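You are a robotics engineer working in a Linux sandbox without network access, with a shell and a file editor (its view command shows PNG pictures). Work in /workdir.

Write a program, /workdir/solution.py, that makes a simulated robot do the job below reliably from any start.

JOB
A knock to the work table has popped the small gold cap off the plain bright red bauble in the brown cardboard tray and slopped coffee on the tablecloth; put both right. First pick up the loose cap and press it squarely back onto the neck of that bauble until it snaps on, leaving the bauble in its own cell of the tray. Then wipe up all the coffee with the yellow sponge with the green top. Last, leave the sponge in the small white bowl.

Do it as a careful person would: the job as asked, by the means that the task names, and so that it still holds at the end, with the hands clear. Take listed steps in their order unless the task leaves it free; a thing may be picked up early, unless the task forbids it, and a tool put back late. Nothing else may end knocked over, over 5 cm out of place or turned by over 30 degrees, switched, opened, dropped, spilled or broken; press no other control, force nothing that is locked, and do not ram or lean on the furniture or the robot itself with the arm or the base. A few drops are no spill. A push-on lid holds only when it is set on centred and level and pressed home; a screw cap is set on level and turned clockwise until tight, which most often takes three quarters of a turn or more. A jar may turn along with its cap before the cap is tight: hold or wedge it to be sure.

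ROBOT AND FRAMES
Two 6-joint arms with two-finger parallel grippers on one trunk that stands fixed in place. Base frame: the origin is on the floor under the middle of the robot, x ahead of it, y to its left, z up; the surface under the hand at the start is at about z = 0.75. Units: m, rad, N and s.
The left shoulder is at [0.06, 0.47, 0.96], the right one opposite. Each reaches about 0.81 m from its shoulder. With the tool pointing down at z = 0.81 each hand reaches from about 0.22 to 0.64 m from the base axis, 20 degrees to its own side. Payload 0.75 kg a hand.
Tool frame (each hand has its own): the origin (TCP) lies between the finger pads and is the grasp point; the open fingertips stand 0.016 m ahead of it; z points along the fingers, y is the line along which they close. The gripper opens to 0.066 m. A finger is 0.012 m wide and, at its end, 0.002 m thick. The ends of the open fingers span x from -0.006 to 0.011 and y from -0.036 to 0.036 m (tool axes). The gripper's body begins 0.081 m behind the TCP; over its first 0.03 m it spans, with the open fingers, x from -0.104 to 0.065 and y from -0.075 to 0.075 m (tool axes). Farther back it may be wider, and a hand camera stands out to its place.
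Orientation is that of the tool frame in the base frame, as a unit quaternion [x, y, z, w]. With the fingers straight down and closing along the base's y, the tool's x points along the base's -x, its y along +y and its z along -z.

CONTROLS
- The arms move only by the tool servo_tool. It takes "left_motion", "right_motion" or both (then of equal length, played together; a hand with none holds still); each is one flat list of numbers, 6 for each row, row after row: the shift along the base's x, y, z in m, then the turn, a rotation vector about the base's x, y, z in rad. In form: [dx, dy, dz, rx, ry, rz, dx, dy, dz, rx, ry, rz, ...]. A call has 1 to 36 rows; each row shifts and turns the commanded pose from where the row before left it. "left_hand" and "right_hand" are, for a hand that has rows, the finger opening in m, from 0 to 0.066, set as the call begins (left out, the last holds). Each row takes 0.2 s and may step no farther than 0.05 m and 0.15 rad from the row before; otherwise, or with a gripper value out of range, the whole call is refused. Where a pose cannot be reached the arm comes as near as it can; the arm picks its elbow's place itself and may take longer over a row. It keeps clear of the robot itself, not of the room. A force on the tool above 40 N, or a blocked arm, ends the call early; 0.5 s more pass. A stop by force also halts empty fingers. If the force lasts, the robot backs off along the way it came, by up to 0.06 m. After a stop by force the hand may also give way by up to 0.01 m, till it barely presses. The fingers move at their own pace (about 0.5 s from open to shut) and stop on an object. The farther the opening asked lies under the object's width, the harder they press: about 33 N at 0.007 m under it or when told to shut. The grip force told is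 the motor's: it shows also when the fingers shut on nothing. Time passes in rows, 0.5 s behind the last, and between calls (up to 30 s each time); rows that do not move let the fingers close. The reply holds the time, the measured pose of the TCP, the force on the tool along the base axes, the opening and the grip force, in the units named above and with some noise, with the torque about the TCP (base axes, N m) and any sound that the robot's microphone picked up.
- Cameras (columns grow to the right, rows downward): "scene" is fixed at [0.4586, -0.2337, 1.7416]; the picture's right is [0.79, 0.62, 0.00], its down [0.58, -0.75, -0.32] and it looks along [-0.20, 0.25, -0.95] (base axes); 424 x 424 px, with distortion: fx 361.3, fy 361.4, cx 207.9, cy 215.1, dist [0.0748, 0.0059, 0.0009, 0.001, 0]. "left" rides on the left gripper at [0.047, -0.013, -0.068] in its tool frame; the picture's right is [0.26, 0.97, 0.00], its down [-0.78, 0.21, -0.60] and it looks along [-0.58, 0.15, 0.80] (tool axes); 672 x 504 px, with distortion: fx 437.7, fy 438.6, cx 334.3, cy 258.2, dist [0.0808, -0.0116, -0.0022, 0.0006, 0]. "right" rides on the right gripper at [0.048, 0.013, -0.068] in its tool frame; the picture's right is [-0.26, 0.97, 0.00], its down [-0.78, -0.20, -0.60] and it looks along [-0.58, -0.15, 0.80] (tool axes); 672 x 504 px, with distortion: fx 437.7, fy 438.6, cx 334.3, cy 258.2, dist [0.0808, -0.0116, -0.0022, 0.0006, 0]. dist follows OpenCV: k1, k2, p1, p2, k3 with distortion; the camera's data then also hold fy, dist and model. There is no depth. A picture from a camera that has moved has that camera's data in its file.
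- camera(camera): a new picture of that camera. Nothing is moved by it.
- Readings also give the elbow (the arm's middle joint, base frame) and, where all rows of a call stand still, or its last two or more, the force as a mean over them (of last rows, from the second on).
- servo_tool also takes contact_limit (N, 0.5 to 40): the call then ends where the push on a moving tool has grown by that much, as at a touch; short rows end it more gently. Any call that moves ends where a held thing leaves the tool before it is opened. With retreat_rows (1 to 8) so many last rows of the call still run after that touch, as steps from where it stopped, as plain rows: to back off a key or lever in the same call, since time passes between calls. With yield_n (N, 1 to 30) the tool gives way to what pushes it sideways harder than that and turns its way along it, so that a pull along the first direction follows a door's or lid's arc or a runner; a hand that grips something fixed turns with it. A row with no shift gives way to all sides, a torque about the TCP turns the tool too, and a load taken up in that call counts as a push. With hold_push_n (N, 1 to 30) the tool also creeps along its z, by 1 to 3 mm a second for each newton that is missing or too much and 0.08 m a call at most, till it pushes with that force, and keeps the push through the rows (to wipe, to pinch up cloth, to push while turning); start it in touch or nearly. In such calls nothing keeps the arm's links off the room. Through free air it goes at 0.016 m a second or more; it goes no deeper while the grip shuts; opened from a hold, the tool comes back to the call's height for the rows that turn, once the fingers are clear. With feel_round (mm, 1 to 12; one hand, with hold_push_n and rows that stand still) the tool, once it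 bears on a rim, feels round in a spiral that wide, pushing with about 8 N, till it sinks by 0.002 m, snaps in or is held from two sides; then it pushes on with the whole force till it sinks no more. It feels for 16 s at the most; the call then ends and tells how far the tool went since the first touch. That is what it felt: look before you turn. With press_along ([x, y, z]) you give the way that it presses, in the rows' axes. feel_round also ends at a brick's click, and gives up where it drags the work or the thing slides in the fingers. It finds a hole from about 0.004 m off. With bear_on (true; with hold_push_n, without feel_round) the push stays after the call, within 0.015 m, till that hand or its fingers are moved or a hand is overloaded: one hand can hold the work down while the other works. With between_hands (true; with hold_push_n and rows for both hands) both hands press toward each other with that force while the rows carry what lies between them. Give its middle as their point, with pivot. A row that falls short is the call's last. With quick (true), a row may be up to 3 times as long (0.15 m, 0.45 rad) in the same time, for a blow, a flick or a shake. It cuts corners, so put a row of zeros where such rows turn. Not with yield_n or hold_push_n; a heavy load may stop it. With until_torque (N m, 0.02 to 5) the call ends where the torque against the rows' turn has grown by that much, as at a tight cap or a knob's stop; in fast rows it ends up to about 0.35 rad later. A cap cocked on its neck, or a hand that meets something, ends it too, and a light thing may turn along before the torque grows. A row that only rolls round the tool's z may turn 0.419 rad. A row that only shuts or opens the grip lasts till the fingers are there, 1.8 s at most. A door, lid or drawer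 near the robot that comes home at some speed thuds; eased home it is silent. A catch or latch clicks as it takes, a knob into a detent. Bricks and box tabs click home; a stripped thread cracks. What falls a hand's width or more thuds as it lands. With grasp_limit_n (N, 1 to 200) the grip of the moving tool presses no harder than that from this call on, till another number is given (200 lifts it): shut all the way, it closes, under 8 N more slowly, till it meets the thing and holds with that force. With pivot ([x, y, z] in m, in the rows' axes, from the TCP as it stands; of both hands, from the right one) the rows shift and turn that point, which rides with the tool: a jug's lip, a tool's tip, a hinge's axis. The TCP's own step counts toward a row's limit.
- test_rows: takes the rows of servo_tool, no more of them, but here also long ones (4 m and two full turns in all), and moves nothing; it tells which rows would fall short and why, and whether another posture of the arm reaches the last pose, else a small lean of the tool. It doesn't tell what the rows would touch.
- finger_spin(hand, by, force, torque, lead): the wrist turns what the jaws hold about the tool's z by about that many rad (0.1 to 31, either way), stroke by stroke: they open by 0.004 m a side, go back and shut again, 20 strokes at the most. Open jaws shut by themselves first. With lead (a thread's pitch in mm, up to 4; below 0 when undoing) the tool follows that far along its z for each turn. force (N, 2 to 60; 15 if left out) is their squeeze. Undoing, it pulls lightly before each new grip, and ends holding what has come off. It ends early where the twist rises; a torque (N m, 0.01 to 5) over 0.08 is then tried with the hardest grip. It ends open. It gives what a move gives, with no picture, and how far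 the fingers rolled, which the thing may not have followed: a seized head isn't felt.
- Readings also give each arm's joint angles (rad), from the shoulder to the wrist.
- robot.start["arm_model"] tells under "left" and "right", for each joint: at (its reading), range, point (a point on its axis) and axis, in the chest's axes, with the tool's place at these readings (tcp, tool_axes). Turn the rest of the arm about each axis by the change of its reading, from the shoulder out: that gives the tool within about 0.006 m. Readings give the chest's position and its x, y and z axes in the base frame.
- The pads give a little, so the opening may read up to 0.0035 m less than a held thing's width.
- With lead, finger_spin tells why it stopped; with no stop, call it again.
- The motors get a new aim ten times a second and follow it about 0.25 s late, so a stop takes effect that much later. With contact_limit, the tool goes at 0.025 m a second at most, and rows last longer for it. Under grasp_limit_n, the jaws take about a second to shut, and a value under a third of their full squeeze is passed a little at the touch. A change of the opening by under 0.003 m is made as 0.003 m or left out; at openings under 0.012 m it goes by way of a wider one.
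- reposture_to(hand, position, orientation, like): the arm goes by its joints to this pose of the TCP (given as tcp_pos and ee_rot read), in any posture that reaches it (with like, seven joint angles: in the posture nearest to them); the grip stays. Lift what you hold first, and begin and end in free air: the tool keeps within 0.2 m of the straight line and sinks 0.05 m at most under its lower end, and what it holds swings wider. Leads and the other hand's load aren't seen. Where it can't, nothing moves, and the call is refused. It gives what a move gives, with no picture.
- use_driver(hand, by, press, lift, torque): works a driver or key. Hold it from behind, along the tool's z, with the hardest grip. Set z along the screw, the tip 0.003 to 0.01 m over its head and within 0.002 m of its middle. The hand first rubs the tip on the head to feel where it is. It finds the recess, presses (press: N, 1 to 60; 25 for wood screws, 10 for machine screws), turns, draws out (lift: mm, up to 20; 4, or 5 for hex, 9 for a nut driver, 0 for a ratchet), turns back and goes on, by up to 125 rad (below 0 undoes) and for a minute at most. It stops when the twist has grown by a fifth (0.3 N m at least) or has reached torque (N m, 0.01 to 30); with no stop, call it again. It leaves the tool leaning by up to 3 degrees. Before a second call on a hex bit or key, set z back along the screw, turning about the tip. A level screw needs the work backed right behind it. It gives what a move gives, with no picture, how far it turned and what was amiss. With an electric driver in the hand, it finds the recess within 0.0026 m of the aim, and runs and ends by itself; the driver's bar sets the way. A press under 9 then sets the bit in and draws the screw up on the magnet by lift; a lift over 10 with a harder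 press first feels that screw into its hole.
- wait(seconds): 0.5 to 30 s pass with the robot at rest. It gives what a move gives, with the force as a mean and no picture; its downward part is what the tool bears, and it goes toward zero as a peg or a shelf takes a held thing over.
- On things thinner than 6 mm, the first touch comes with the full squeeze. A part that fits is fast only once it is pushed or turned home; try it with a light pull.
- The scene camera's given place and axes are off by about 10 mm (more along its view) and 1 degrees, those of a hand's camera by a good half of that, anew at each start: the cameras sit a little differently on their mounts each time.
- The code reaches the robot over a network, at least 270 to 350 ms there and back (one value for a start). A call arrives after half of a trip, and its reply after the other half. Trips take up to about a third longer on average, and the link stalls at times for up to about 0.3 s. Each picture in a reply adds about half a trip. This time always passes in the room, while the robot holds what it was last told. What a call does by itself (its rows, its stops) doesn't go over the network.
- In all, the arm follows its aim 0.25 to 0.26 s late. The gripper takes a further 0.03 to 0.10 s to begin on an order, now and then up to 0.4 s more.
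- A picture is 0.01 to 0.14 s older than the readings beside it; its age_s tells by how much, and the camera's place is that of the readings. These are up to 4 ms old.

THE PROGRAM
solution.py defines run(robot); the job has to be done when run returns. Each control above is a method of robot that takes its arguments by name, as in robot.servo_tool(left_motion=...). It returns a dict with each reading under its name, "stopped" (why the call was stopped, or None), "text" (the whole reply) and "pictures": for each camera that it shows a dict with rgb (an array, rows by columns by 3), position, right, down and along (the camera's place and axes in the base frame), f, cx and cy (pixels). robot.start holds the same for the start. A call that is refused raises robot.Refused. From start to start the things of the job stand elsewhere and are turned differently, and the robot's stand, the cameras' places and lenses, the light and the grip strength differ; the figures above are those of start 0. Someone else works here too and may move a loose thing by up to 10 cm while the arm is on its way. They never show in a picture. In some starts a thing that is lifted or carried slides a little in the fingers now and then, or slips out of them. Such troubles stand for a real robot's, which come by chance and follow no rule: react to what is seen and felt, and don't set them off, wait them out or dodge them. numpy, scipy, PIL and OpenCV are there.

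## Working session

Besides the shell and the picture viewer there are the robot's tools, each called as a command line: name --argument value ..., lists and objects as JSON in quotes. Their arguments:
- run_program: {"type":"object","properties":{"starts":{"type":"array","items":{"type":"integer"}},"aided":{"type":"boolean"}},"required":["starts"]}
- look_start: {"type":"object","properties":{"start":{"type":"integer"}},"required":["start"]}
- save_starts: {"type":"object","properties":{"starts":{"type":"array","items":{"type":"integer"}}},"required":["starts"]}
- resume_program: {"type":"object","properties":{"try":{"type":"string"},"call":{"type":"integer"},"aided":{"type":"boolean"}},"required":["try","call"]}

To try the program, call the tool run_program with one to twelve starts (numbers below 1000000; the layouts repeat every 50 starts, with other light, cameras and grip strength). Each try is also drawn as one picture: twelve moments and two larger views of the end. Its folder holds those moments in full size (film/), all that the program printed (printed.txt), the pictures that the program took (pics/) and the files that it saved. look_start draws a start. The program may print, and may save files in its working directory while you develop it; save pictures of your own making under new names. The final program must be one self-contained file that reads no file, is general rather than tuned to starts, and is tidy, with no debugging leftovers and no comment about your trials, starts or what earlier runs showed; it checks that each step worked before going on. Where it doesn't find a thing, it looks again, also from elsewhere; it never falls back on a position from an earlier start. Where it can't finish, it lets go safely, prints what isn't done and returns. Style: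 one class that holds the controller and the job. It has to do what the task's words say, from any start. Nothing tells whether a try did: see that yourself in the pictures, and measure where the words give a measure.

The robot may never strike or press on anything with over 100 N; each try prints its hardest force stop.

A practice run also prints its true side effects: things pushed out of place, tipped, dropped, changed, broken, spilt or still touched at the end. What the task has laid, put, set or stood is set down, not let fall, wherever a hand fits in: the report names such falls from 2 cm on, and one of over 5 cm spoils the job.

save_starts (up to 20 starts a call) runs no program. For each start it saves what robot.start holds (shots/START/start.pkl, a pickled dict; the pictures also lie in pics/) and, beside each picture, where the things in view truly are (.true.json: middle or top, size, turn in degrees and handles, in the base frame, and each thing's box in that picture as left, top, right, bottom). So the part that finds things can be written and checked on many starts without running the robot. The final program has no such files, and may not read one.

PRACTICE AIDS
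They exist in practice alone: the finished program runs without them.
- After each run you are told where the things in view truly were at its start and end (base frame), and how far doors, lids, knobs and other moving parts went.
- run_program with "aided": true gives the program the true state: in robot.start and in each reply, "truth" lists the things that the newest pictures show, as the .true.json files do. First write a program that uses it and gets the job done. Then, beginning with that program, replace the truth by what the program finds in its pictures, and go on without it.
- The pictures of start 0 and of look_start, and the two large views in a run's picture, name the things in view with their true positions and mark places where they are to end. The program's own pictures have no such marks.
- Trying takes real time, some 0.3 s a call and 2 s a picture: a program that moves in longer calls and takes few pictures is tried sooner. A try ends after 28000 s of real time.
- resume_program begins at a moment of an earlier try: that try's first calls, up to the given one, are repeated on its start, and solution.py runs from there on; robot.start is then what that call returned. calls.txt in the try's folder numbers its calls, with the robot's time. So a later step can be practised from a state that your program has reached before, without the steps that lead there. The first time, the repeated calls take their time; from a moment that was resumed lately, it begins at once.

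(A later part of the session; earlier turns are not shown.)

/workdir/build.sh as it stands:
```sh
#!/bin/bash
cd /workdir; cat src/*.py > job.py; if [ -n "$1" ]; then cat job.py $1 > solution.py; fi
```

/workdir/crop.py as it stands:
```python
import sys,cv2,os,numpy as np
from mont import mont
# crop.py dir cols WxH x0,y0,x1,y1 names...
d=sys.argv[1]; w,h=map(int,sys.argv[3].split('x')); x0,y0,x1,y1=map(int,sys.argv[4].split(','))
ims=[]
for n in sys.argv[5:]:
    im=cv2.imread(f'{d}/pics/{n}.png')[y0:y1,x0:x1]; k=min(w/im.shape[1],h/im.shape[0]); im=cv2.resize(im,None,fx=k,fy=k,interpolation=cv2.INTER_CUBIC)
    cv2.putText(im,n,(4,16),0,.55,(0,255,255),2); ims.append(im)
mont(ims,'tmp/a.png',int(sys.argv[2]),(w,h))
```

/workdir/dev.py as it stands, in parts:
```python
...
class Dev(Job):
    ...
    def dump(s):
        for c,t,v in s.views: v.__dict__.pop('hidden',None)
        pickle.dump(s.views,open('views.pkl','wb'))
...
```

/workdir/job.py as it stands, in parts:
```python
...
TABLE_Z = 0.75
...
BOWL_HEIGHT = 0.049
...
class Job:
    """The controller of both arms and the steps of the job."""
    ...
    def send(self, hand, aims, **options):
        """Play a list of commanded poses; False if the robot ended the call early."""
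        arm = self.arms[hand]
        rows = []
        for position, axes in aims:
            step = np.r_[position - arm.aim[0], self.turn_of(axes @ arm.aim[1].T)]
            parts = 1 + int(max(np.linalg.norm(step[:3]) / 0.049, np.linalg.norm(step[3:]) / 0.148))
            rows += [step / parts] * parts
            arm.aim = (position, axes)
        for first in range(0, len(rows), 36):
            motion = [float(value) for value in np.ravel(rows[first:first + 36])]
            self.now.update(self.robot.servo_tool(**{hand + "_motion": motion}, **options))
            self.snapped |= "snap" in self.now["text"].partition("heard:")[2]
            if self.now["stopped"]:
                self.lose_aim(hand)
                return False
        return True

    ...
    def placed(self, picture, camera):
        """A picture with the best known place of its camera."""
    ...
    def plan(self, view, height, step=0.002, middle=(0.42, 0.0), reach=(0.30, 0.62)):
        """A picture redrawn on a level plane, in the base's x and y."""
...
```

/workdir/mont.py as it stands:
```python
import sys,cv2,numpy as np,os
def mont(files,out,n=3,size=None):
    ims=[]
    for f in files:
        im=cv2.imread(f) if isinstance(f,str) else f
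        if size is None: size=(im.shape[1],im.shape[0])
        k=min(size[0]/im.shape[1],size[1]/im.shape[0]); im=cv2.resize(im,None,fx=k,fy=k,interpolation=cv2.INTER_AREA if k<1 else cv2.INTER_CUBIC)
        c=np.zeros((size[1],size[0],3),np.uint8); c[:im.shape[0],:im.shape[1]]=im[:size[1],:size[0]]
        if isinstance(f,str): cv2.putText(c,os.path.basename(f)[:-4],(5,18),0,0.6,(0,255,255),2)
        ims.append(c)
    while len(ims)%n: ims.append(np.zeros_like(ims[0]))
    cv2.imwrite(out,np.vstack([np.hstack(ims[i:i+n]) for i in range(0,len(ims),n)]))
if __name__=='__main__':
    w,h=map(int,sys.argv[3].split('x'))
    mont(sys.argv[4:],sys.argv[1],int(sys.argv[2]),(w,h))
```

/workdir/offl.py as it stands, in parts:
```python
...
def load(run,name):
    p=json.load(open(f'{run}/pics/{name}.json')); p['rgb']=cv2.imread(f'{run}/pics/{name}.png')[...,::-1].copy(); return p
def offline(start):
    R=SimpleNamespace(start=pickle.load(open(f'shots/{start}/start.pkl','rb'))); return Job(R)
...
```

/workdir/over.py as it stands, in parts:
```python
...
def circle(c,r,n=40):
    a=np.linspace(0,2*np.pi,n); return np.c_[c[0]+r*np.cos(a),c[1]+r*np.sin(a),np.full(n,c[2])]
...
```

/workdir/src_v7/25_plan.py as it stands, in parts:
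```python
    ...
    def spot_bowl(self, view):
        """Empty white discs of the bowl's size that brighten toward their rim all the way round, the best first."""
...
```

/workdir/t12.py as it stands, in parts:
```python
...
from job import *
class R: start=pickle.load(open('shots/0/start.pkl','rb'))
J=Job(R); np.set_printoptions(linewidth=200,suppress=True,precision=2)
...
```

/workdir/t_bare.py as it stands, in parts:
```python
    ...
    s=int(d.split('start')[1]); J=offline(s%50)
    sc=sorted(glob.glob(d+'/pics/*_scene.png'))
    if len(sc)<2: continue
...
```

```bash
cd /workdir; cat src/20_calib.py src/25_plan.py src/30_close.py src/32_held.py src/34_sponge_fit.py src/38_seek.py | grep -n '"""\|#' | cut -c1-150; python3 - <<'E'
import ast,re
s=open('solution.py').read(); t=ast.parse(s)
print([type(n).__name__+':'+getattr(n,'name','') for n in t.body if isinstance(n,(ast.ClassDef,ast.FunctionDef))])
names=[n.name for c in t.body if isinstance(c,ast.ClassDef) for n in c.body if isinstance(n,ast.FunctionDef)]
print('unused methods',[n for n in names if len(re.findall(r'\b'+n+r'\b',s))<2])
consts=[n.targets[0].id for n in t.body if isinstance(n,ast.Assign)]
print('unused constants',[n for n in consts if len(re.findall(r'\b'+n+r'\b',s))<2])
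imps=[a.asname or a.name for n in t.body if isinstance(n,(ast.Import,ast.ImportFrom)) for a in n.names]
print('unused imports',[n for n in imps if len(re.findall(r'\b'+n+r'\b',s))<2])
E
```

```text
1:    # --------------------------------------------------------- calibration
4:        """Points on the fingers' outlines in the tool frame, and the way that each edge runs."""
14:        """The place of a hand camera in its tool frame, from the dark fingers in its pictures."""
56:        """Refine the camera's place on its hand with one more picture of the empty fingers."""
68:        """Correct the tool's read orientation by the upright and level edges in a picture."""
75:        """The pixels that the hand's own fingers may hide."""
91:        """The true upward direction in the view's frame, from the edges of box-shaped things."""
131:    # -------------------------------------------------- finders, from above
134:        """A picture redrawn on a level plane, in the base's x and y."""
155:        """The connected parts of a mask with their holes filled, measured in metres."""
179:        """Crimson patches of a bauble's size that lie in brown cardboard, the best first."""
192:        """Small gold patches that lie on the bare cloth, the nearest to the bauble first."""
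206:        """Whether anything but bare cloth lies where the fingers would come down around a small thing."""
223:        """Patches like the sponge's top, on the cloth or on the bowl, the best first; yellow if it has rolled over."""
235:        """Brown patches that lie on the bare cloth, the most coffee-like first."""
248:        """What is left of a spill: places near it that are browner than the cloth around."""
259:        """Empty white discs of the bowl's size that brighten toward their rim all the way round, the best first."""
285:    # ------------------------------------------------------ close-up finders
289:        """Red, green and blue with the white cloth as 1, 1, 1."""
303:        """The middle of the red bauble: roughly from its red, then from its pale outline."""
349:        """The way that the open neck points from the bauble's middle.
352:        """
391:        """The way from the bauble's middle to a cap that sits on it: a gold disc with no gold around it."""
412:        """The middle of a roundish thing of a known radius, and how round it looks."""
425:        """The line of sight to the middle of the cap that is nearest to a guess, if one is near enough."""
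436:        """How far the cap on the cloth has tipped and which way, from the outline of its rim, shoulder and loop."""
458:        """The pixels that the cap in the fingers may hide."""
466:        """The middle of the cap's foot in the tool frame, from its near edge against the red bauble.
469:        """
495:        """Whether the cap's top is where it was in an earlier picture, with the same gleam: neither slid nor cocked."""
503:        """The middle and the axes of the sponge's top, fitted to as much of its outline as shows."""
537:        """How deeply each finger bends the outline of the sponge's top, on the tool's -y and +y side."""
552:        """The middle of the thin bright ring that the bowl's rim makes, seen from close by."""
561:        """Whether the short arc of the rim that shows beside a held sponge lies where it is expected."""
569:    # ------------------------------------------------------------ searching
572:        """How far each place on a plan is from all that is not free."""
576:        """A picture from the scene camera with both arms out of its way; it also renews the map of the table."""
587:        """A near place on the cloth that is in easy reach and has that much room around it, or almost."""
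594:        """The corner of a short way that keeps above the bare cloth for as long as it can."""
604:        """Take a hand to its own side; a laden one stays low above bare cloth."""
613:        """Put what a hand holds on the bare cloth; gives the place."""
628:        """A picture from above, with the place between open fingers or beside shut ones; wide things need room."""
640:        """The tool's axes with the fingers down and the camera looking along a level way."""
644:        """Where a thing seems to be: by the scene camera, twice, and then by the hand's own from several places."""
652:        """Bring a hand above a thing; gives the picture from there and the thing's patch in it."""
['ClassDef:Job', 'FunctionDef:run']
unused methods ['__init__']
unused constants []
unused imports []
```

```bash
cd /workdir; ls runs/119_start427/pics | grep png | tr '\n' ' ' | sed 's/.png//g'; echo; cat runs/119_start427/calls.txt | sed -n '120,240p' | tr '\n' ';' | sed 's/servo_tool/S/g; s/camera/C/g'; ls runs/119_start427
```

```text
000_left 000_right 000_scene 004_scene 007_left 010_scene 013_left 017_left 019_left 022_left 026_left 028_left 036_left 044_left 047_left 063_left 065_left 080_left 083_left 097_left 099_left 107_left 110_left 119_left 121_left 132_left 136_left 139_left 142_scene 144_right 146_scene 148_scene 150_right 153_right 159_right 161_scene 162_scene 164_scene 166_right 168_right 170_right 179_right 183_right 184_right 186_right 189_right 191_right 196_right 205_right 208_scene 209_right 210_scene 214_right 216_scene 220_right 227_right 233_right 240_right 246_right 253_right 260_right 266_right 273_right 
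120 253.5 s S;121 253.8 s C;122 257.8 s S;123 260.1 s S;124 260.4 s C;125 263.4 s S;126 265.4 s S;127 267.5 s S;128 269.5 s S;129 269.8 s C;130 275.8 s S;131 276.2 s C;132 277.7 s C;133 280.4 s S;134 280.7 s C;135 285.6 s S;136 285.9 s C;137 291.7 s S;138 292.0 s C;139 294.5 s S;140 294.8 s C;141 297.1 s S;142 299.2 s S;143 301.4 s S;144 303.4 s S;145 305.6 s S;146 307.6 s S;147 310.4 s S;148 310.8 s C;149 312.4 s S;150 315.4 s S;151 315.7 s C;152 316.2 s C;153 318.5 s S;154 318.8 s C;155 321.1 s S;156 323.7 s S;157 324.0 s C;158 326.8 s S;159 327.1 s C;160 329.9 s S;161 331.3 s S;162 334.0 s S;163 334.3 s C;164 340.8 s S;165 342.9 s S;166 350.1 s S;167 357.2 s S;168 364.2 s S;169 371.3 s S;170 374.1 s S;171 374.4 s C;172 379.7 s S;173 380.0 s C;174 381.2 s C;175 381.8 s C;176 386.6 s S;177 388.6 s S;178 390.6 s S;179 390.9 s C;180 395.4 s S;181 395.7 s C;182 400.5 s S;183 402.5 s S;184 404.5 s S;185 404.8 s C;186 407.9 s S;187 409.9 s S;188 411.5 s S;189 418.6 s S;190 422.0 s S;191 422.3 s C;192 425.7 s S;193 427.4 s S;194 429.6 s S;195 431.7 s S;196 434.6 s S;197 435.0 s C;198 437.8 s S;199 439.6 s S;200 441.8 s S;201 443.6 s S;202 446.7 s S;203 447.1 s C;204 449.8 s S;205 451.7 s S;206 453.9 s S;207 460.6 s S;208 463.6 s S;209 463.9 s C;210 466.6 s S;211 468.5 s S;212 471.1 s S;213 477.7 s S;214 480.8 s S;215 481.1 s C;216 483.8 s S;217 485.6 s S;218 488.0 s S;219 494.2 s S;220 497.3 s S;221 497.6 s C;222 500.8 s S;223 502.6 s S;224 505.3 s S;225 511.9 s S;226 515.2 s S;227 515.5 s C;228 518.9 s S;229 520.9 s S;230 523.4 s S;231 529.6 s S;232 532.9 s S;233 533.2 s C;234 536.0 s S;235 537.7 s S;236 540.4 s S;237 542.2 s S;238 547.9 s S;calls.txt
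film
film.png
pics
printed.txt
solution.py
```

View /workdir/runs/119_start427/film.png

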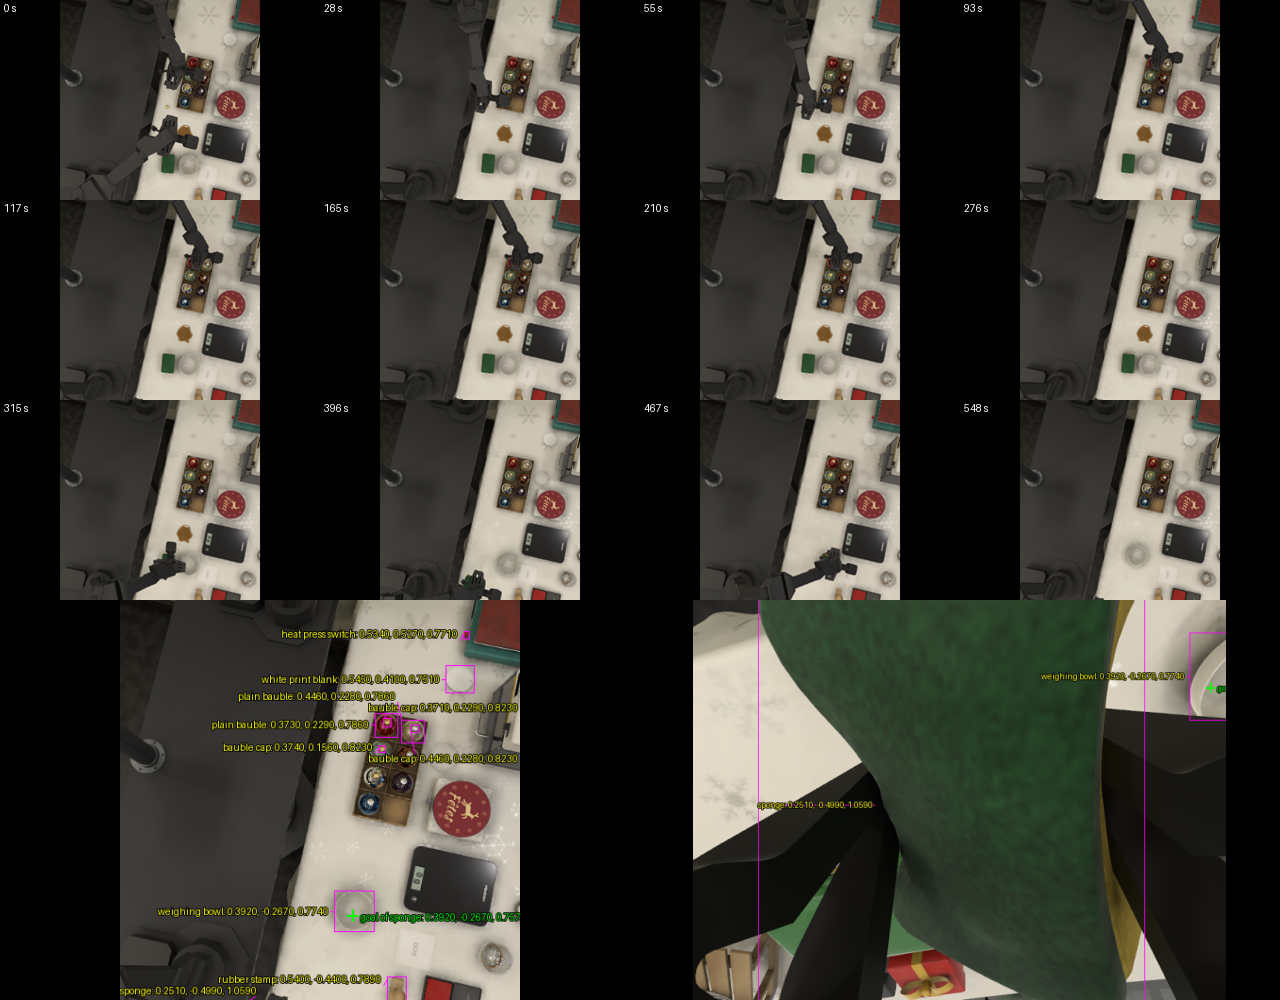

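```bash
cd /workdir; python3 crop.py runs/119_start427 5 336x252 0,0,672,504 159_right 196_right 205_right 209_right 214_right 220_right 227_right 233_right 240_right 246_right 253_right 260_right 266_right 273_right; cp tmp/a.png tmp/c.png; python3 crop.py runs/119_start427 4 260x260 100,220,300,420 162_scene 208_scene 210_scene 216_scene; cat runs/119_start427/pics/227_right.json; echo; python3 - <<'E'
import json
for n in '159 214 220 227 233 240 246 253 260 266 273'.split():
    d=json.load(open(f'/workdir/runs/119_start427/pics/{n}_right.json')); print(n,[round(x,4) for x in d['position']],[round(x,3) for x in d['along']])
E
```

```text
{"position": [0.4129, -0.273, 0.8841], "right": [0.2559, 0.9664, -0.0245], "down": [0.7993, -0.1972, 0.5677], "along": [0.5438, -0.1648, -0.8229], "f": 437.7, "cx": 334.3, "cy": 258.2, "fy": 438.6, "dist": [0.0808, -0.0116, -0.0022, 0.0006, 0], "model": "radial", "age_s": 0.035}
159 [0.4144, -0.3066, 0.9058] [0.583, 0.086, -0.808]
214 [0.4132, -0.2914, 0.9059] [0.576, 0.111, -0.81]
220 [0.4135, -0.2916, 0.9056] [0.577, 0.11, -0.809]
227 [0.4129, -0.273, 0.8841] [0.544, -0.165, -0.823]
233 [0.4145, -0.2718, 0.8874] [0.557, -0.159, -0.815]
240 [0.4144, -0.2717, 0.887] [0.556, -0.158, -0.816]
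246 [0.413, -0.2722, 0.8871] [0.557, -0.157, -0.815]
253 [0.4142, -0.2721, 0.8869] [0.557, -0.161, -0.815]
260 [0.4136, -0.271, 0.8869] [0.558, -0.159, -0.814]
266 [0.4125, -0.2718, 0.8876] [0.554, -0.162, -0.817]
273 [0.414, -0.2714, 0.8879] [0.554, -0.157, -0.817]
```

View /workdir/tmp/c.png

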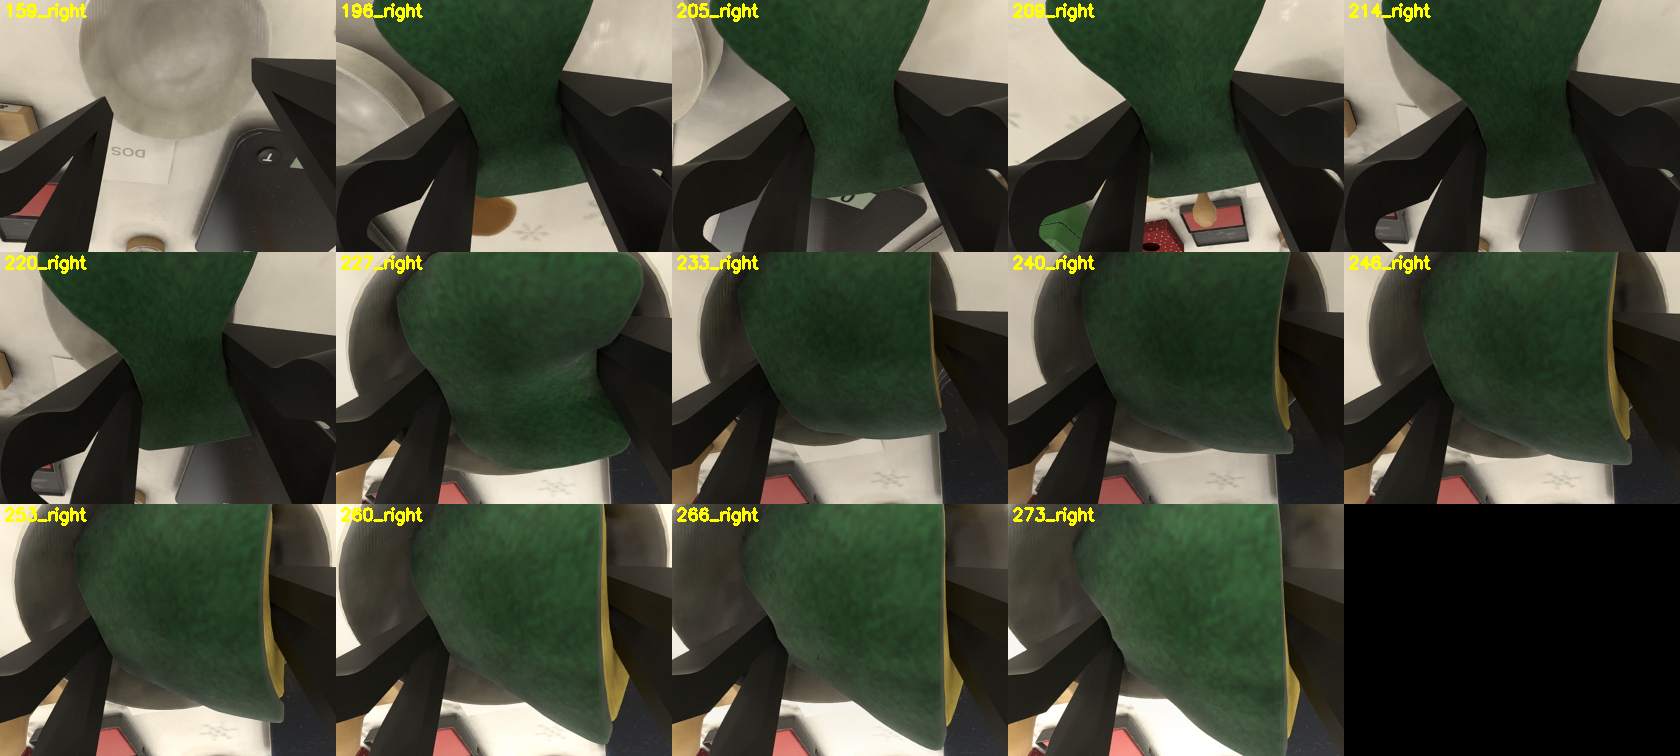

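View /workdir/tmp/a.png

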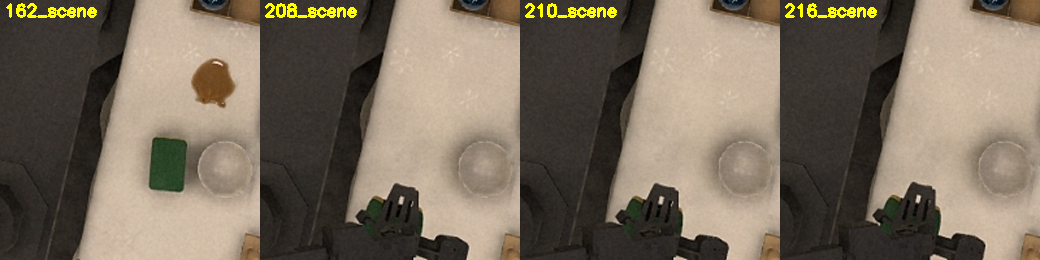

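```bash
cd /workdir; cat src/38_seek.py; sed -n '/def find_sponge/,$p' src/34_sponge_fit.py; cat devbase.py
```

```text
    # ------------------------------------------------------------ searching

    def clearance(self, plan, free):
        """How far each place on a plan is from all that is not free."""
        return cv2.distanceTransform(np.uint8(np.pad(free, 1)), cv2.DIST_L2, 5)[1:-1, 1:-1] * plan.step

    def survey(self):
        """A picture from the scene camera with both arms out of its way; it also renews the map of the table."""
        for hand in self.arms:
            self.stand_aside(hand)
        view = self.look("scene")
        if not any(arm.laden for arm in self.arms.values()):
            self.table = self.plan(view, TABLE_Z)
            for bowl in self.spot_bowl(view)[:1]:
                self.table.cloth &= np.linalg.norm((self.table.points - bowl.centre)[..., :2], axis=-1) > BOWL_RADIUS
        return view

    def bare_spot(self, hand, near, room):
        """A near place on the cloth that is in easy reach and has that much room around it, or almost."""
        reach = np.linalg.norm(self.outreach(hand, self.table.points), axis=-1)
        clear = self.clearance(self.table, self.table.cloth) * ((reach > LEAST_REACH[hand]) & (reach < 0.52))
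        cost = self.gaps(self.table.points, near) + 15 * np.maximum(room - clear, 0)
        return self.table.points.reshape(-1, 3)[cost.argmin()]

    def way_round(self, start, goal):
        """The corner of a short way that keeps above the bare cloth for as long as it can."""
        table = self.table
        bare = self.clearance(table, table.cloth) > 0.025
        corners, cost = table.points[bare][::7], 0
        for end in (start, goal):
            cells = (np.linspace(corners, end, 40) - table.points[0, 0]) / table.step
            cost += self.gaps(corners, end) * (5 - 4 * self.sample(bare * 1.0, cells[..., 1::-1]).mean(0))
        return np.r_[corners[cost.argmin(), :2], TRAVEL_Z]

    def stand_aside(self, hand):
        """Take a hand to its own side; a laden one stays low above bare cloth."""
        side = np.sign(self.arms[hand].points[1, 1])
        place, axes = np.array([0.25, 0.5 * side, 1.03]), DOWNWARD
        if self.arms[hand].laden:
            place = np.r_[self.bare_spot(hand, [0.25, 0.5 * side, TABLE_Z], 0.08)[:2], TRAVEL_Z]
        if np.linalg.norm(self.pose(hand)[0] - place) > 0.03:
            self.travel(hand, place, axes)

    def set_down(self, hand, near):
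        """Put what a hand holds on the bare cloth; gives the place."""
        room, hold = (0.065, 0.001) if hand == "left" else (0.08, SPONGE_HOLD + 0.008)
        place = self.bare_spot(hand, near, room)
        self.travel(hand, place + (hold + 0.02) * UP)
        self.move(hand, place + (hold + 0.006) * UP, DOWNWARD)
        self.dip(hand, NOWHERE, TABLE_Z + hold - 0.003, rest=False)
        if hand == "left":
            self.press(hand, NOWHERE)
            self.let_go(hand, 0.035)
        else:
            self.leave_sponge(hand, TABLE_Z + SPONGE[2])
        self.move(hand, place + 0.06 * UP, step=0.012)
        return place

    def look_down_at(self, hand, place, height=0.15, back=0.0):
        """A picture from above, with the place between open fingers or beside shut ones; wide things need room."""
        outward = self.unit(self.outreach(hand, place)) if hand == "right" else AHEAD
        tip = np.r_[place[:2], TABLE_Z + height] - (0.01 + 0.1 * height + back) * outward
        if self.arms[hand].laden:
            tip += 0.02 * outward - 0.075 * np.cross(UP, outward)
        self.travel(hand, self.within(hand, tip, 0.62 - 0.4 * height), self.facing(outward))
        view = self.look(hand)
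        self.learn_mount(hand, view)
        self.learn_lean(hand, view)
        return view

    def facing(self, way):
        """The tool's axes with the fingers down and the camera looking along a level way."""
        return self.turn(np.arctan2(way[1], way[0]) * UP) @ DOWNWARD

    def guesses(self, hand, spot):
        """Where a thing seems to be: by the scene camera, twice, and then by the hand's own from several places."""
        for _ in range(2):
            yield from spot(self.survey())[:2]
        for x, y in OUTLOOKS:
            place = np.array([x, y * np.sign(self.arms[hand].points[1, 1]), TABLE_Z])
            yield from spot(self.look_down_at(hand, place, 0.22))[:1]

    def locate(self, hand, spot, name, guess=None, back=0.0):
        """Bring a hand above a thing; gives the picture from there and the thing's patch in it."""
        known = [] if guess is None else [guess]
        places = chain(known, (patch.centre for patch in self.guesses(hand, spot)))
        for place, height in zip(places, cycle((0.15, 0.16, 0.2, 0.18))):
            for _ in range(3):
                view = self.look_down_at(hand, place, height, back)
                near = [patch for patch in spot(view) if np.linalg.norm((patch.centre - place)[:2]) < 0.15]
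                if not near:
                    break
                if np.linalg.norm((near[0].centre - place)[:2]) < 0.03:
                    return view, near[0]
                place = near[0].centre
        raise RuntimeError(f"the {name} was not found")

    def find_sponge(self, view, guess):
        """The middle and the axes of the sponge's top, fitted to as much of its outline as shows."""
        hidden = self.finger_mask(view)
        spot = self.pixels(view, guess.centre)
        parts = self.blobs(self.is_top(*self.colours(view, 1.2)) & ~hidden, 1500, 7)
        if not parts:
            return None
        top = np.zeros(hidden.shape, np.uint8)
        top[tuple(min(parts, key=lambda part: np.linalg.norm(part - spot, axis=1).min()).astype(int).T[::-1])] = 1
        outline = max(cv2.findContours(top, cv2.RETR_EXTERNAL, cv2.CHAIN_APPROX_NONE)[0], key=len)[::3, 0] * 1.0
        clear = self.sample(gaussian_filter(hidden * 1.0, 3), outline) < 0.01
        rays = self.rays(view, outline)[clear & self.in_picture(view, outline, 4)]
        level = self.facing(guess.way) @ DOWNWARD

        def misfit(change):
            centre, axes = guess.centre + change[:3], self.turn(change[3:]) @ level
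            points = view.eye + rays * ((centre - view.eye) @ axes[:, 2] / (rays @ axes[:, 2]))[:, None]
            beyond = np.abs((points - centre) @ axes)[:, :2] - np.array(SPONGE[:2]) / 2 + SPONGE_CORNER
            gap = np.linalg.norm(np.maximum(beyond, 0), axis=1) + np.minimum(beyond.max(1), 0) - SPONGE_CORNER
            return np.r_[gap / 0.0003, change[3:5] / 0.2]

        if len(rays) < 60:
            return None
        fits = []
        for tilt in (0, -0.6, 0.6):
            fit = SimpleNamespace(x=np.r_[NOWHERE, tilt * level[:, 1]])
            for loss in ("soft_l1", "cauchy"):
                fit = least_squares(misfit, fit.x, loss=loss, x_scale=[0.001] * 3 + [0.02] * 3)
            centre, axes = guess.centre + fit.x[:3], self.turn(fit.x[3:]) @ level
            faces_camera = (view.eye - centre) @ axes[:, 2] > 0.02
            if faces_camera and np.linalg.norm(fit.x[:3]) < 0.07 and np.mean(np.abs(fit.fun) < 3) > 0.6:
                fits.append(SimpleNamespace(centre=centre, way=axes[:, 0], up=axes[:, 2], cost=fit.cost))
        return min(fits, key=lambda fit: fit.cost, default=None)

    def dents(self, view, top):
        """How deeply each finger bends the outline of the sponge's top, on the tool's -y and +y side."""
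        along, across = np.arange(-0.030, 0.0301, 0.002), np.arange(0.018, 0.044, 0.0002)
        spine = top + along[:, None, None] * view.tool[:, 0]
        sponge = self.is_top(*self.colours(view, 1.2)) * 1.0
        depths = np.full(2, np.inf)
        for finger, side in enumerate((-1, 1)):
            spots = self.pixels(view, spine + side * across[:, None] * view.tool[:, 1])
            edge = np.cumsum(self.sample(sponge, spots) - 0.5, axis=1).argmax(1)
            outline = np.c_[along, across[edge]][self.in_picture(view, spots[np.arange(len(along)), edge], 3)]
            if len(outline) > 15:
                line = np.interp(outline[:, 0], *np.median([outline[:5], outline[-5:]], axis=1).T)
                depths[finger] = np.sort((line - outline[:, 1])[5:-5])[-3]
        return depths

    def find_rim(self, view, guess):
        """The middle of the thin bright ring that the bowl's rim makes, seen from close by."""
        grey = gaussian_filter(view.rgb[..., 1] * 1.0, 1.5)
        ridge = np.clip(grey - gaussian_filter(grey, 5), -4, 4) * ~self.finger_mask(view)
        places = guess + (np.indices((37, 37, 15)).reshape(3, -1).T - [18, 18, 7]) * [0.001, 0.001, 0.002]
        spots = self.pixels(view, places[:, None] + self.ring(NOWHERE, UP, BOWL_RADIUS - 0.0008, 90))
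        scores = np.mean(self.sample(ridge, spots) * self.in_picture(view, spots), axis=1)
        return SimpleNamespace(centre=places[scores.argmax()], score=scores.max())

    def rim_beneath(self, view, centre):
        """Whether the short arc of the rim that shows beside a held sponge lies where it is expected."""
        red, green, blue = self.colours(view, 1.2)
        hidden = self.finger_mask(view) | (gaussian_filter(self.is_top(red, green, blue) * 1.0, 2) > 0.02)
        spots = np.array([self.pixels(view, self.ring(centre, UP, BOWL_RADIUS + gap, 180)) for gap in (-0.004, 0.004)])
        shows = np.all(self.in_picture(view, spots) & (self.sample(hidden * 1.0, spots) == 0), axis=0)
        inside, outside = self.sample(green, spots)[:, shows]
        return np.sum((inside > 0.25) & (outside > 1.1 * inside)) > 0.85 * max(shows.sum(), 8)


import pickle
np.set_printoptions(linewidth=200,suppress=True,precision=1)
class Dev(Job):
    def __init__(s,robot):
        s.views=[]; s.file=open('log.txt','w')
        for h in ('left','right'):
            if h not in robot.start.setdefault('pictures',{}): robot.start['pictures'][h]=robot.camera(camera=h)['pictures'][h]
        super().__init__(robot)
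    def say(s,*a): print('t%.0f'%s.now['time_s'],*a,file=s.file,flush=True)
    def sound(s):
        return ' '.join(l for l in s.now['text'].split('\n') if not l.startswith(('left_','right_','chest','time_s','stops so far')) and 'joints allow' not in l)
    def send(s,hand,aims,**k):
        r=super().send(hand,aims,**k)
        s.say('   .',hand[0],s.pose(hand)[0]*1e3,'F',np.array(s.now[hand+'_force']),'w %.1f g %.0f'%(s.opening(hand)*1e3,s.now[hand+'_grip_force']),'q',np.round(np.array(s.now[hand+'_joint angles'])[JOINTS]*57.3).astype(int),s.sound(),s.now['stopped'] or '')
        if s.sound(): s.say('!!',s.sound()[:150])
        return r
    def look(s,c):
        r=s.robot.camera(camera=c); s.last_truth=r.get('truth'); v=s.placed(r['pictures'][c],c); v.truth=s.last_truth; s.views.append((c,s.now['time_s'],v))
        T=s.last_truth or []
        near=[(t['name'][:8],t['centre'],t.get('tilt'),t.get('yaw')) for t in T if t['name']=='sponge' or 'cap' in t['name'] and t['centre'][2]<.8 or 'baub' in t['name'] and s.ball is not None and np.linalg.norm(np.array(t['centre'])-s.ball)<.055]
        s.say('  look',len(s.views)-1,c,near[:3] if c!='scene' else ''); return v
    def dump(s):
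        for c,t,v in s.views: v.__dict__.pop('hidden',None)
        pickle.dump(s.views,open('views.pkl','wb'))
def brief(x):
    if isinstance(x,np.ndarray): return str(x*1e3) if x.size<4 else '.'
    if isinstance(x,(float,np.floating)): return '%.4g'%x
    if isinstance(x,(list,tuple)): return '('+' '.join(map(brief,x[:4]))+')'
    if isinstance(x,SimpleNamespace): return 'view' if hasattr(x,'rgb') else '{'+' '.join(k+'='+brief(v) for k,v in vars(x).items() if k in('centre','score','share','axis','way','doubt','length','width','up','tilt','cost'))+'}'
    return getattr(x,'__name__',str(x))
def traced(name,before=False):
    f=getattr(Job,name)
    def g(s,*a,**k):
        if before: s.say('>',name,brief(a))
        r=f(s,*a,**k)
        if not before or r is not None: s.say(name,brief(r))
        return r
    g.__name__=name; setattr(Dev,name,g)
for n in 'spot_cap spot_bauble spot_sponge spot_coffee spot_bowl find_vertical find_neck find_held sits_as_before cap_on_neck cap_on_cloth dents straddle spot_stains find_rim scene_shift has_sponge find_sponge rim_beneath clings cap_pose'.split():
    if hasattr(Job,n): traced(n)
for n in 'push_home take_cap right_cap right_bare_neck set_upright set_down set_cap_on press_from_above press locate take_sponge wipe put_sponge carry_to_bowl tuck_in nudge bowl_is_filled leave_sponge'.split():
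    if hasattr(Job,n): traced(n,True)
def _touch(s,held,mouth,deep):
    r=Job.touch_neck(s,held,mouth,deep); off=s.point('left',held)[0]-mouth
    s.say('TOUCH',r>deep,'off',off*1e3,'aim',(mouth-s.ball)*1e3,'held',held*1e3,'F',np.array(s.now['left_force'])); return r
Dev.touch_neck=_touch
def _put(s,hand,*a):
    send=s.send
    def spy(h,aims,**k):
        r=send(h,aims,**k); T=[]
        for c in (h,'scene'):
            s.look(c); T+=s.last_truth or []
        D={t['name'][-6:]:(np.array(t['centre'])*1e3).round().astype(int).tolist() for t in T if 'bowl' in t['name'] or t['name']=='sponge'}
        s.say('PUT tip',s.pose(h)[0]*1e3,D); return r
    s.say('> put_sponge',s.bowl.centre*1e3)
    if 'truth' in s.robot.start: s.send=spy
    Job.put_sponge(s,hand,*a); s.__dict__.pop('send',None)
Dev.put_sponge=_put
def _see(s,held=None):
    v=Job.see_ball(s,held); s.say('see_ball',v is not None,s.ball*1e3,'' if held is None else 'off %s'%((s.ball-s.point('left',held)[0])*1e3)); return v
Dev.see_ball=_see
```

```bash
cd /workdir; ./build.sh; cat offl.py; sed -n '/def plan/,/def patches/p;/def spot_bowl/,$p' src/25_plan.py; cat > t427.py <<'E'
from offl import *
J=offline(0); d='runs/119_start427'
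for n in '004 142 146 148 161 162 164 208 210 216'.split():
    v=J.placed(load(d,n+'_scene'),'scene')
    print(n,[(np.round(b.centre,3),round(b.score,2)) for b in J.spot_bowl(v)])
E
python3 t427.py
```

```text
import json,pickle,glob,numpy as np,cv2
from job import *
def load(run,name):
    p=json.load(open(f'{run}/pics/{name}.json')); p['rgb']=cv2.imread(f'{run}/pics/{name}.png')[...,::-1].copy(); return p
def offline(start):
    R=SimpleNamespace(start=pickle.load(open(f'shots/{start}/start.pkl','rb'))); return Job(R)
def view(J,run,name,opening,learn=False):
    h=name.split('_')[1]; J.now[h+'_grip_width']=opening; v=J.placed(load(run,name),h)
    if learn: J.learn_mount(h,v); J.learn_lean(h,v)
    return v
    def plan(self, view, height, step=0.002, middle=(0.42, 0.0), reach=(0.30, 0.62)):
        """A picture redrawn on a level plane, in the base's x and y."""
        xs, ys = (np.arange(centre - half, centre + half, step) for centre, half in zip(middle, reach))
        points = np.stack(np.broadcast_arrays(xs[:, None], ys[None], height), -1)
        spots = self.pixels(view, points)
        seen = self.in_picture(view, spots, 2) & ((points - view.eye) @ view.axes[:, 2] > 0.02)
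        if hasattr(view, "tcp"):
            seen &= self.sample(self.finger_mask(view) * 1.0, spots) == 0
        blur = max(0.3, 0.4 * step * view.lens[0, 0] / abs(view.eye[2] - height))
        red, green, blue = (self.sample(channel, spots) for channel in self.colours(view, blur))
        high, low = np.max([red, green, blue], 0), np.min([red, green, blue], 0)
        pale = seen & (high > 0.4) & (low > 0.8 * high)
        _, labels, stats, _ = cv2.connectedComponentsWithStats(np.uint8(pale), connectivity=4)
        cloth = pale & (stats[labels, 4] * step ** 2 > 0.004)
        return SimpleNamespace(points=points, step=step, seen=seen, red=red, green=green, blue=blue, high=high,
                               cloth=cloth)

    @staticmethod
    def widened(plan, mask, margin):
        return cv2.distanceTransform(np.uint8(~mask), cv2.DIST_L2, 5) * plan.step <= margin

    def patches(self, plan, mask, least, gap=0.0):
    def spot_bowl(self, view):
        """Empty white discs of the bowl's size that brighten toward their rim all the way round, the best first."""
        plan = self.plan(view, TABLE_Z + BOWL_HEIGHT, 0.0015)
        white = plan.seen & (plan.high > 0.3) & (np.minimum(plan.green, plan.blue) > 0.8 * plan.high)
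        shade = np.float32(np.where(white, plan.green, np.nan))

        def shifted(image, spoke):
            return cv2.warpAffine(image, np.c_[np.eye(2), -spoke[1::-1] / plan.step], image.shape[::-1],
                                  borderValue=np.nan)

        spokes = self.ring(NOWHERE, UP, BOWL_RADIUS, 40)
        score, shown = np.zeros((2, *shade.shape))
        for spoke in spokes:
            rim, wall, floor = (shifted(shade, share * spoke) for share in (0.976, 0.88, 0.6))
            score += np.where(np.isnan(rim + wall + floor), 0, np.clip((rim - wall) / 0.05, -1, 1))
            shown += shifted(np.float32(plan.seen), spoke) > 0.5
        score /= np.maximum(shown, 0.8 * len(spokes))
        found = []
        for patch in self.patches(plan, score > 0.45, 0.0):
            weight = (score[patch.inside] - 0.45) ** 2
            patch.centre, patch.score = weight @ patch.points / weight.sum(), score[patch.inside].max()
            inner = plan.seen & (np.linalg.norm(plan.points - patch.centre, axis=-1) < 0.9 * BOWL_RADIUS)
            within_reach = np.linalg.norm(self.outreach("right", patch.centre)) < REACH + 0.1
            if patch.score > 0.6 and within_reach and self.share(white, inner) > 0.95:
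                found.append(patch)
        return sorted(found, key=lambda patch: -patch.score)

004 [(array([ 0.458, -0.284,  0.799]), np.float64(0.64))]
142 [(array([ 0.458, -0.284,  0.799]), np.float64(0.64))]
146 [(array([ 0.458, -0.284,  0.799]), np.float64(0.6))]
148 [(array([ 0.458, -0.284,  0.799]), np.float64(0.62))]
161 []
162 []
164 []
208 [(array([ 0.458, -0.283,  0.799]), np.float64(0.64))]
210 [(array([ 0.458, -0.283,  0.799]), np.float64(0.7))]
216 [(array([ 0.458, -0.283,  0.799]), np.float64(0.71))]
```

```bash
cd /workdir; cat > t_bowlscore.py <<'E'
import re,sys,glob,os,pickle
src=open('job.py').read().replace('score > 0.45, 0.0','score > 0.3, 0.0').replace('- 0.45) ** 2','- 0.3) ** 2').replace('patch.score > 0.6 and','')
open('job_lo.py','w').write(src)
from offl import *
import job_lo
from multiprocessing import Pool
J=job_lo.Job(SimpleNamespace(start=pickle.load(open('shots/0/start.pkl','rb'))))
def f(d):
    names=sorted(os.path.basename(x)[:-4] for x in glob.glob(d+'/pics/*_scene.png'))
    if len(names)<6: return None
    out=[]
    for n in (names[1],names[4],names[-2],names[-1]):
        v=J.placed(load(d,n),'scene'); out.append([(np.round(b.centre[:2],3).tolist(),round(float(b.score),2)) for b in J.spot_bowl(v)])
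    return d,out
ds=[d for d in sorted(glob.glob('runs/*_start*')) if int(d.split('/')[1][:3])>=60 and os.path.exists(d+'/printed.txt') and re.search('Done: cap|Not done',open(d+'/printed.txt').read())]
print(len(ds))
with Pool(os.cpu_count()) as p: R=[r for r in p.map(f,ds) if r]
pickle.dump(R,open('tmp/bowlscore.pkl','wb'))
best=sorted((min((o[0][1] if o else 0) for o in out[:3]),d) for d,out in R); print('lowest true',best[:14])
sec=sorted(((o[1][1],o[1][0],o[0][0],d) for d,out in R for o in out[:3] if len(o)>1),reverse=True); print('highest second',*sec[:10],sep='\n')
fill=sorted(((out[3][0][1],out[3][0][0],d) for d,out in R if out[3]),reverse=True); print('with sponge in',*fill[:8],sep='\n')
E
nproc; time python3 t_bowlscore.py
```

```text
2
112
lowest true [(0.6, 'runs/119_start427'), (0.62, 'runs/099_start405'), (0.67, 'runs/089_start377'), (0.67, 'runs/119_start421'), (0.7, 'runs/119_start428'), (0.71, 'runs/089_start371'), (0.71, 'runs/118_start406'), (0.72, 'runs/118_start412'), (0.73, 'runs/099_start394'), (0.74, 'runs/089_start374'), (0.74, 'runs/089_start381'), (0.74, 'runs/090_start384'), (0.74, 'runs/099_start397'), (0.77, 'runs/119_start424')]
highest second
(0.72, [0.698, -0.238], [0.403, -0.246], 'runs/089_start371')
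(0.72, [0.698, -0.238], [0.403, -0.246], 'runs/089_start371')
(0.63, [0.663, -0.185], [0.359, -0.265], 'runs/119_start428')
(0.63, [0.346, -0.251], [0.376, -0.259], 'runs/119_start421')
(0.63, [0.345, -0.251], [0.376, -0.259], 'runs/119_start421')
(0.63, [0.34, -0.253], [0.377, -0.258], 'runs/119_start421')
(0.62, [0.664, -0.185], [0.359, -0.265], 'runs/119_start428')
(0.61, [0.441, -0.278], [0.462, -0.314], 'runs/090_start388')
(0.59, [0.661, -0.185], [0.359, -0.266], 'runs/119_start428')
(0.59, [0.358, -0.338], [0.382, -0.346], 'runs/089_start378')
with sponge in
(0.72, [0.698, -0.238], 'runs/089_start371')
(0.71, [0.459, -0.284], 'runs/119_start427')
(0.63, [0.662, -0.185], 'runs/119_start428')
(0.61, [0.679, -0.251], 'runs/119_start421')
(0.5, [0.698, -0.248], 'runs/090_start387')
(0.5, [0.493, -0.115], 'runs/090_start390')
(0.48, [0.517, -0.123], 'runs/119_start419')
(0.46, [0.248, -0.157], 'runs/090_start392')
real	3m18.258s
user	4m57.511s
sys	1m15.824s
```

```bash
cd /workdir; cat > t_bowlcache.py <<'E'
from offl import *
import os
from mont import mont
J=offline(0); R=pickle.load(open('tmp/bowlscore.pkl','rb')); C=[]
for d,out in R:
    names=sorted(os.path.basename(x)[:-4] for x in glob.glob(d+'/pics/*_scene.png'))
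    for k,n in ((0,names[1]),(2,names[-2]),(3,names[-1])):
        v=J.placed(load(d,n),'scene'); p=J.plan(v,TABLE_Z+BOWL_HEIGHT,0.0015,(0.45,-0.3),(0.3,0.36))
        for a in ('red','green','blue','high'): setattr(p,a,np.float32(getattr(p,a)))
        pts=p.points; del p.points
        c=[o for o in out[min(k,2)] if o[0][0]<.62]
        C.append((d,k,p,c[0] if c else None))
pickle.dump((pts,C),open('tmp/bowlplans.pkl','wb'))
low=sorted([c for c in C if c[1]==0 and c[3]],key=lambda c:c[3][1])[:9]; ims=[]
def crop(p,xy,t):
    i,j=np.int32((np.array(xy)-pts[0,0,:2])/.0015); g=np.pad(p.green,60)[i:i+120,j:j+120][::-1,::-1]
    im=cv2.cvtColor(cv2.resize(np.uint8(np.clip((g-.55)/.55*255,0,255)),(240,240),interpolation=cv2.INTER_CUBIC),cv2.COLOR_GRAY2BGR); cv2.circle(im,(120,120),2,(0,0,255),-1); cv2.putText(im,t,(4,14),0,.5,(0,0,255),2); return im
for d,k,p,c in low: ims.append(crop(p,c[0],d[-3:]+' %.2f'%c[1]))
for s,xy in (('371',(.698,-.238)),('428',(.663,-.185)),('388',(.462,-.314))):
    d,k,p,c=[c for c in C if c[0].endswith(s)][0]; ims.append(crop(p,xy,s+' ghost'))
mont(ims,'tmp/a.png',6,(240,240))
E
time python3 t_bowlcache.py
```

```text
real	0m11.583s
user	0m9.334s
sys	0m2.544s
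```

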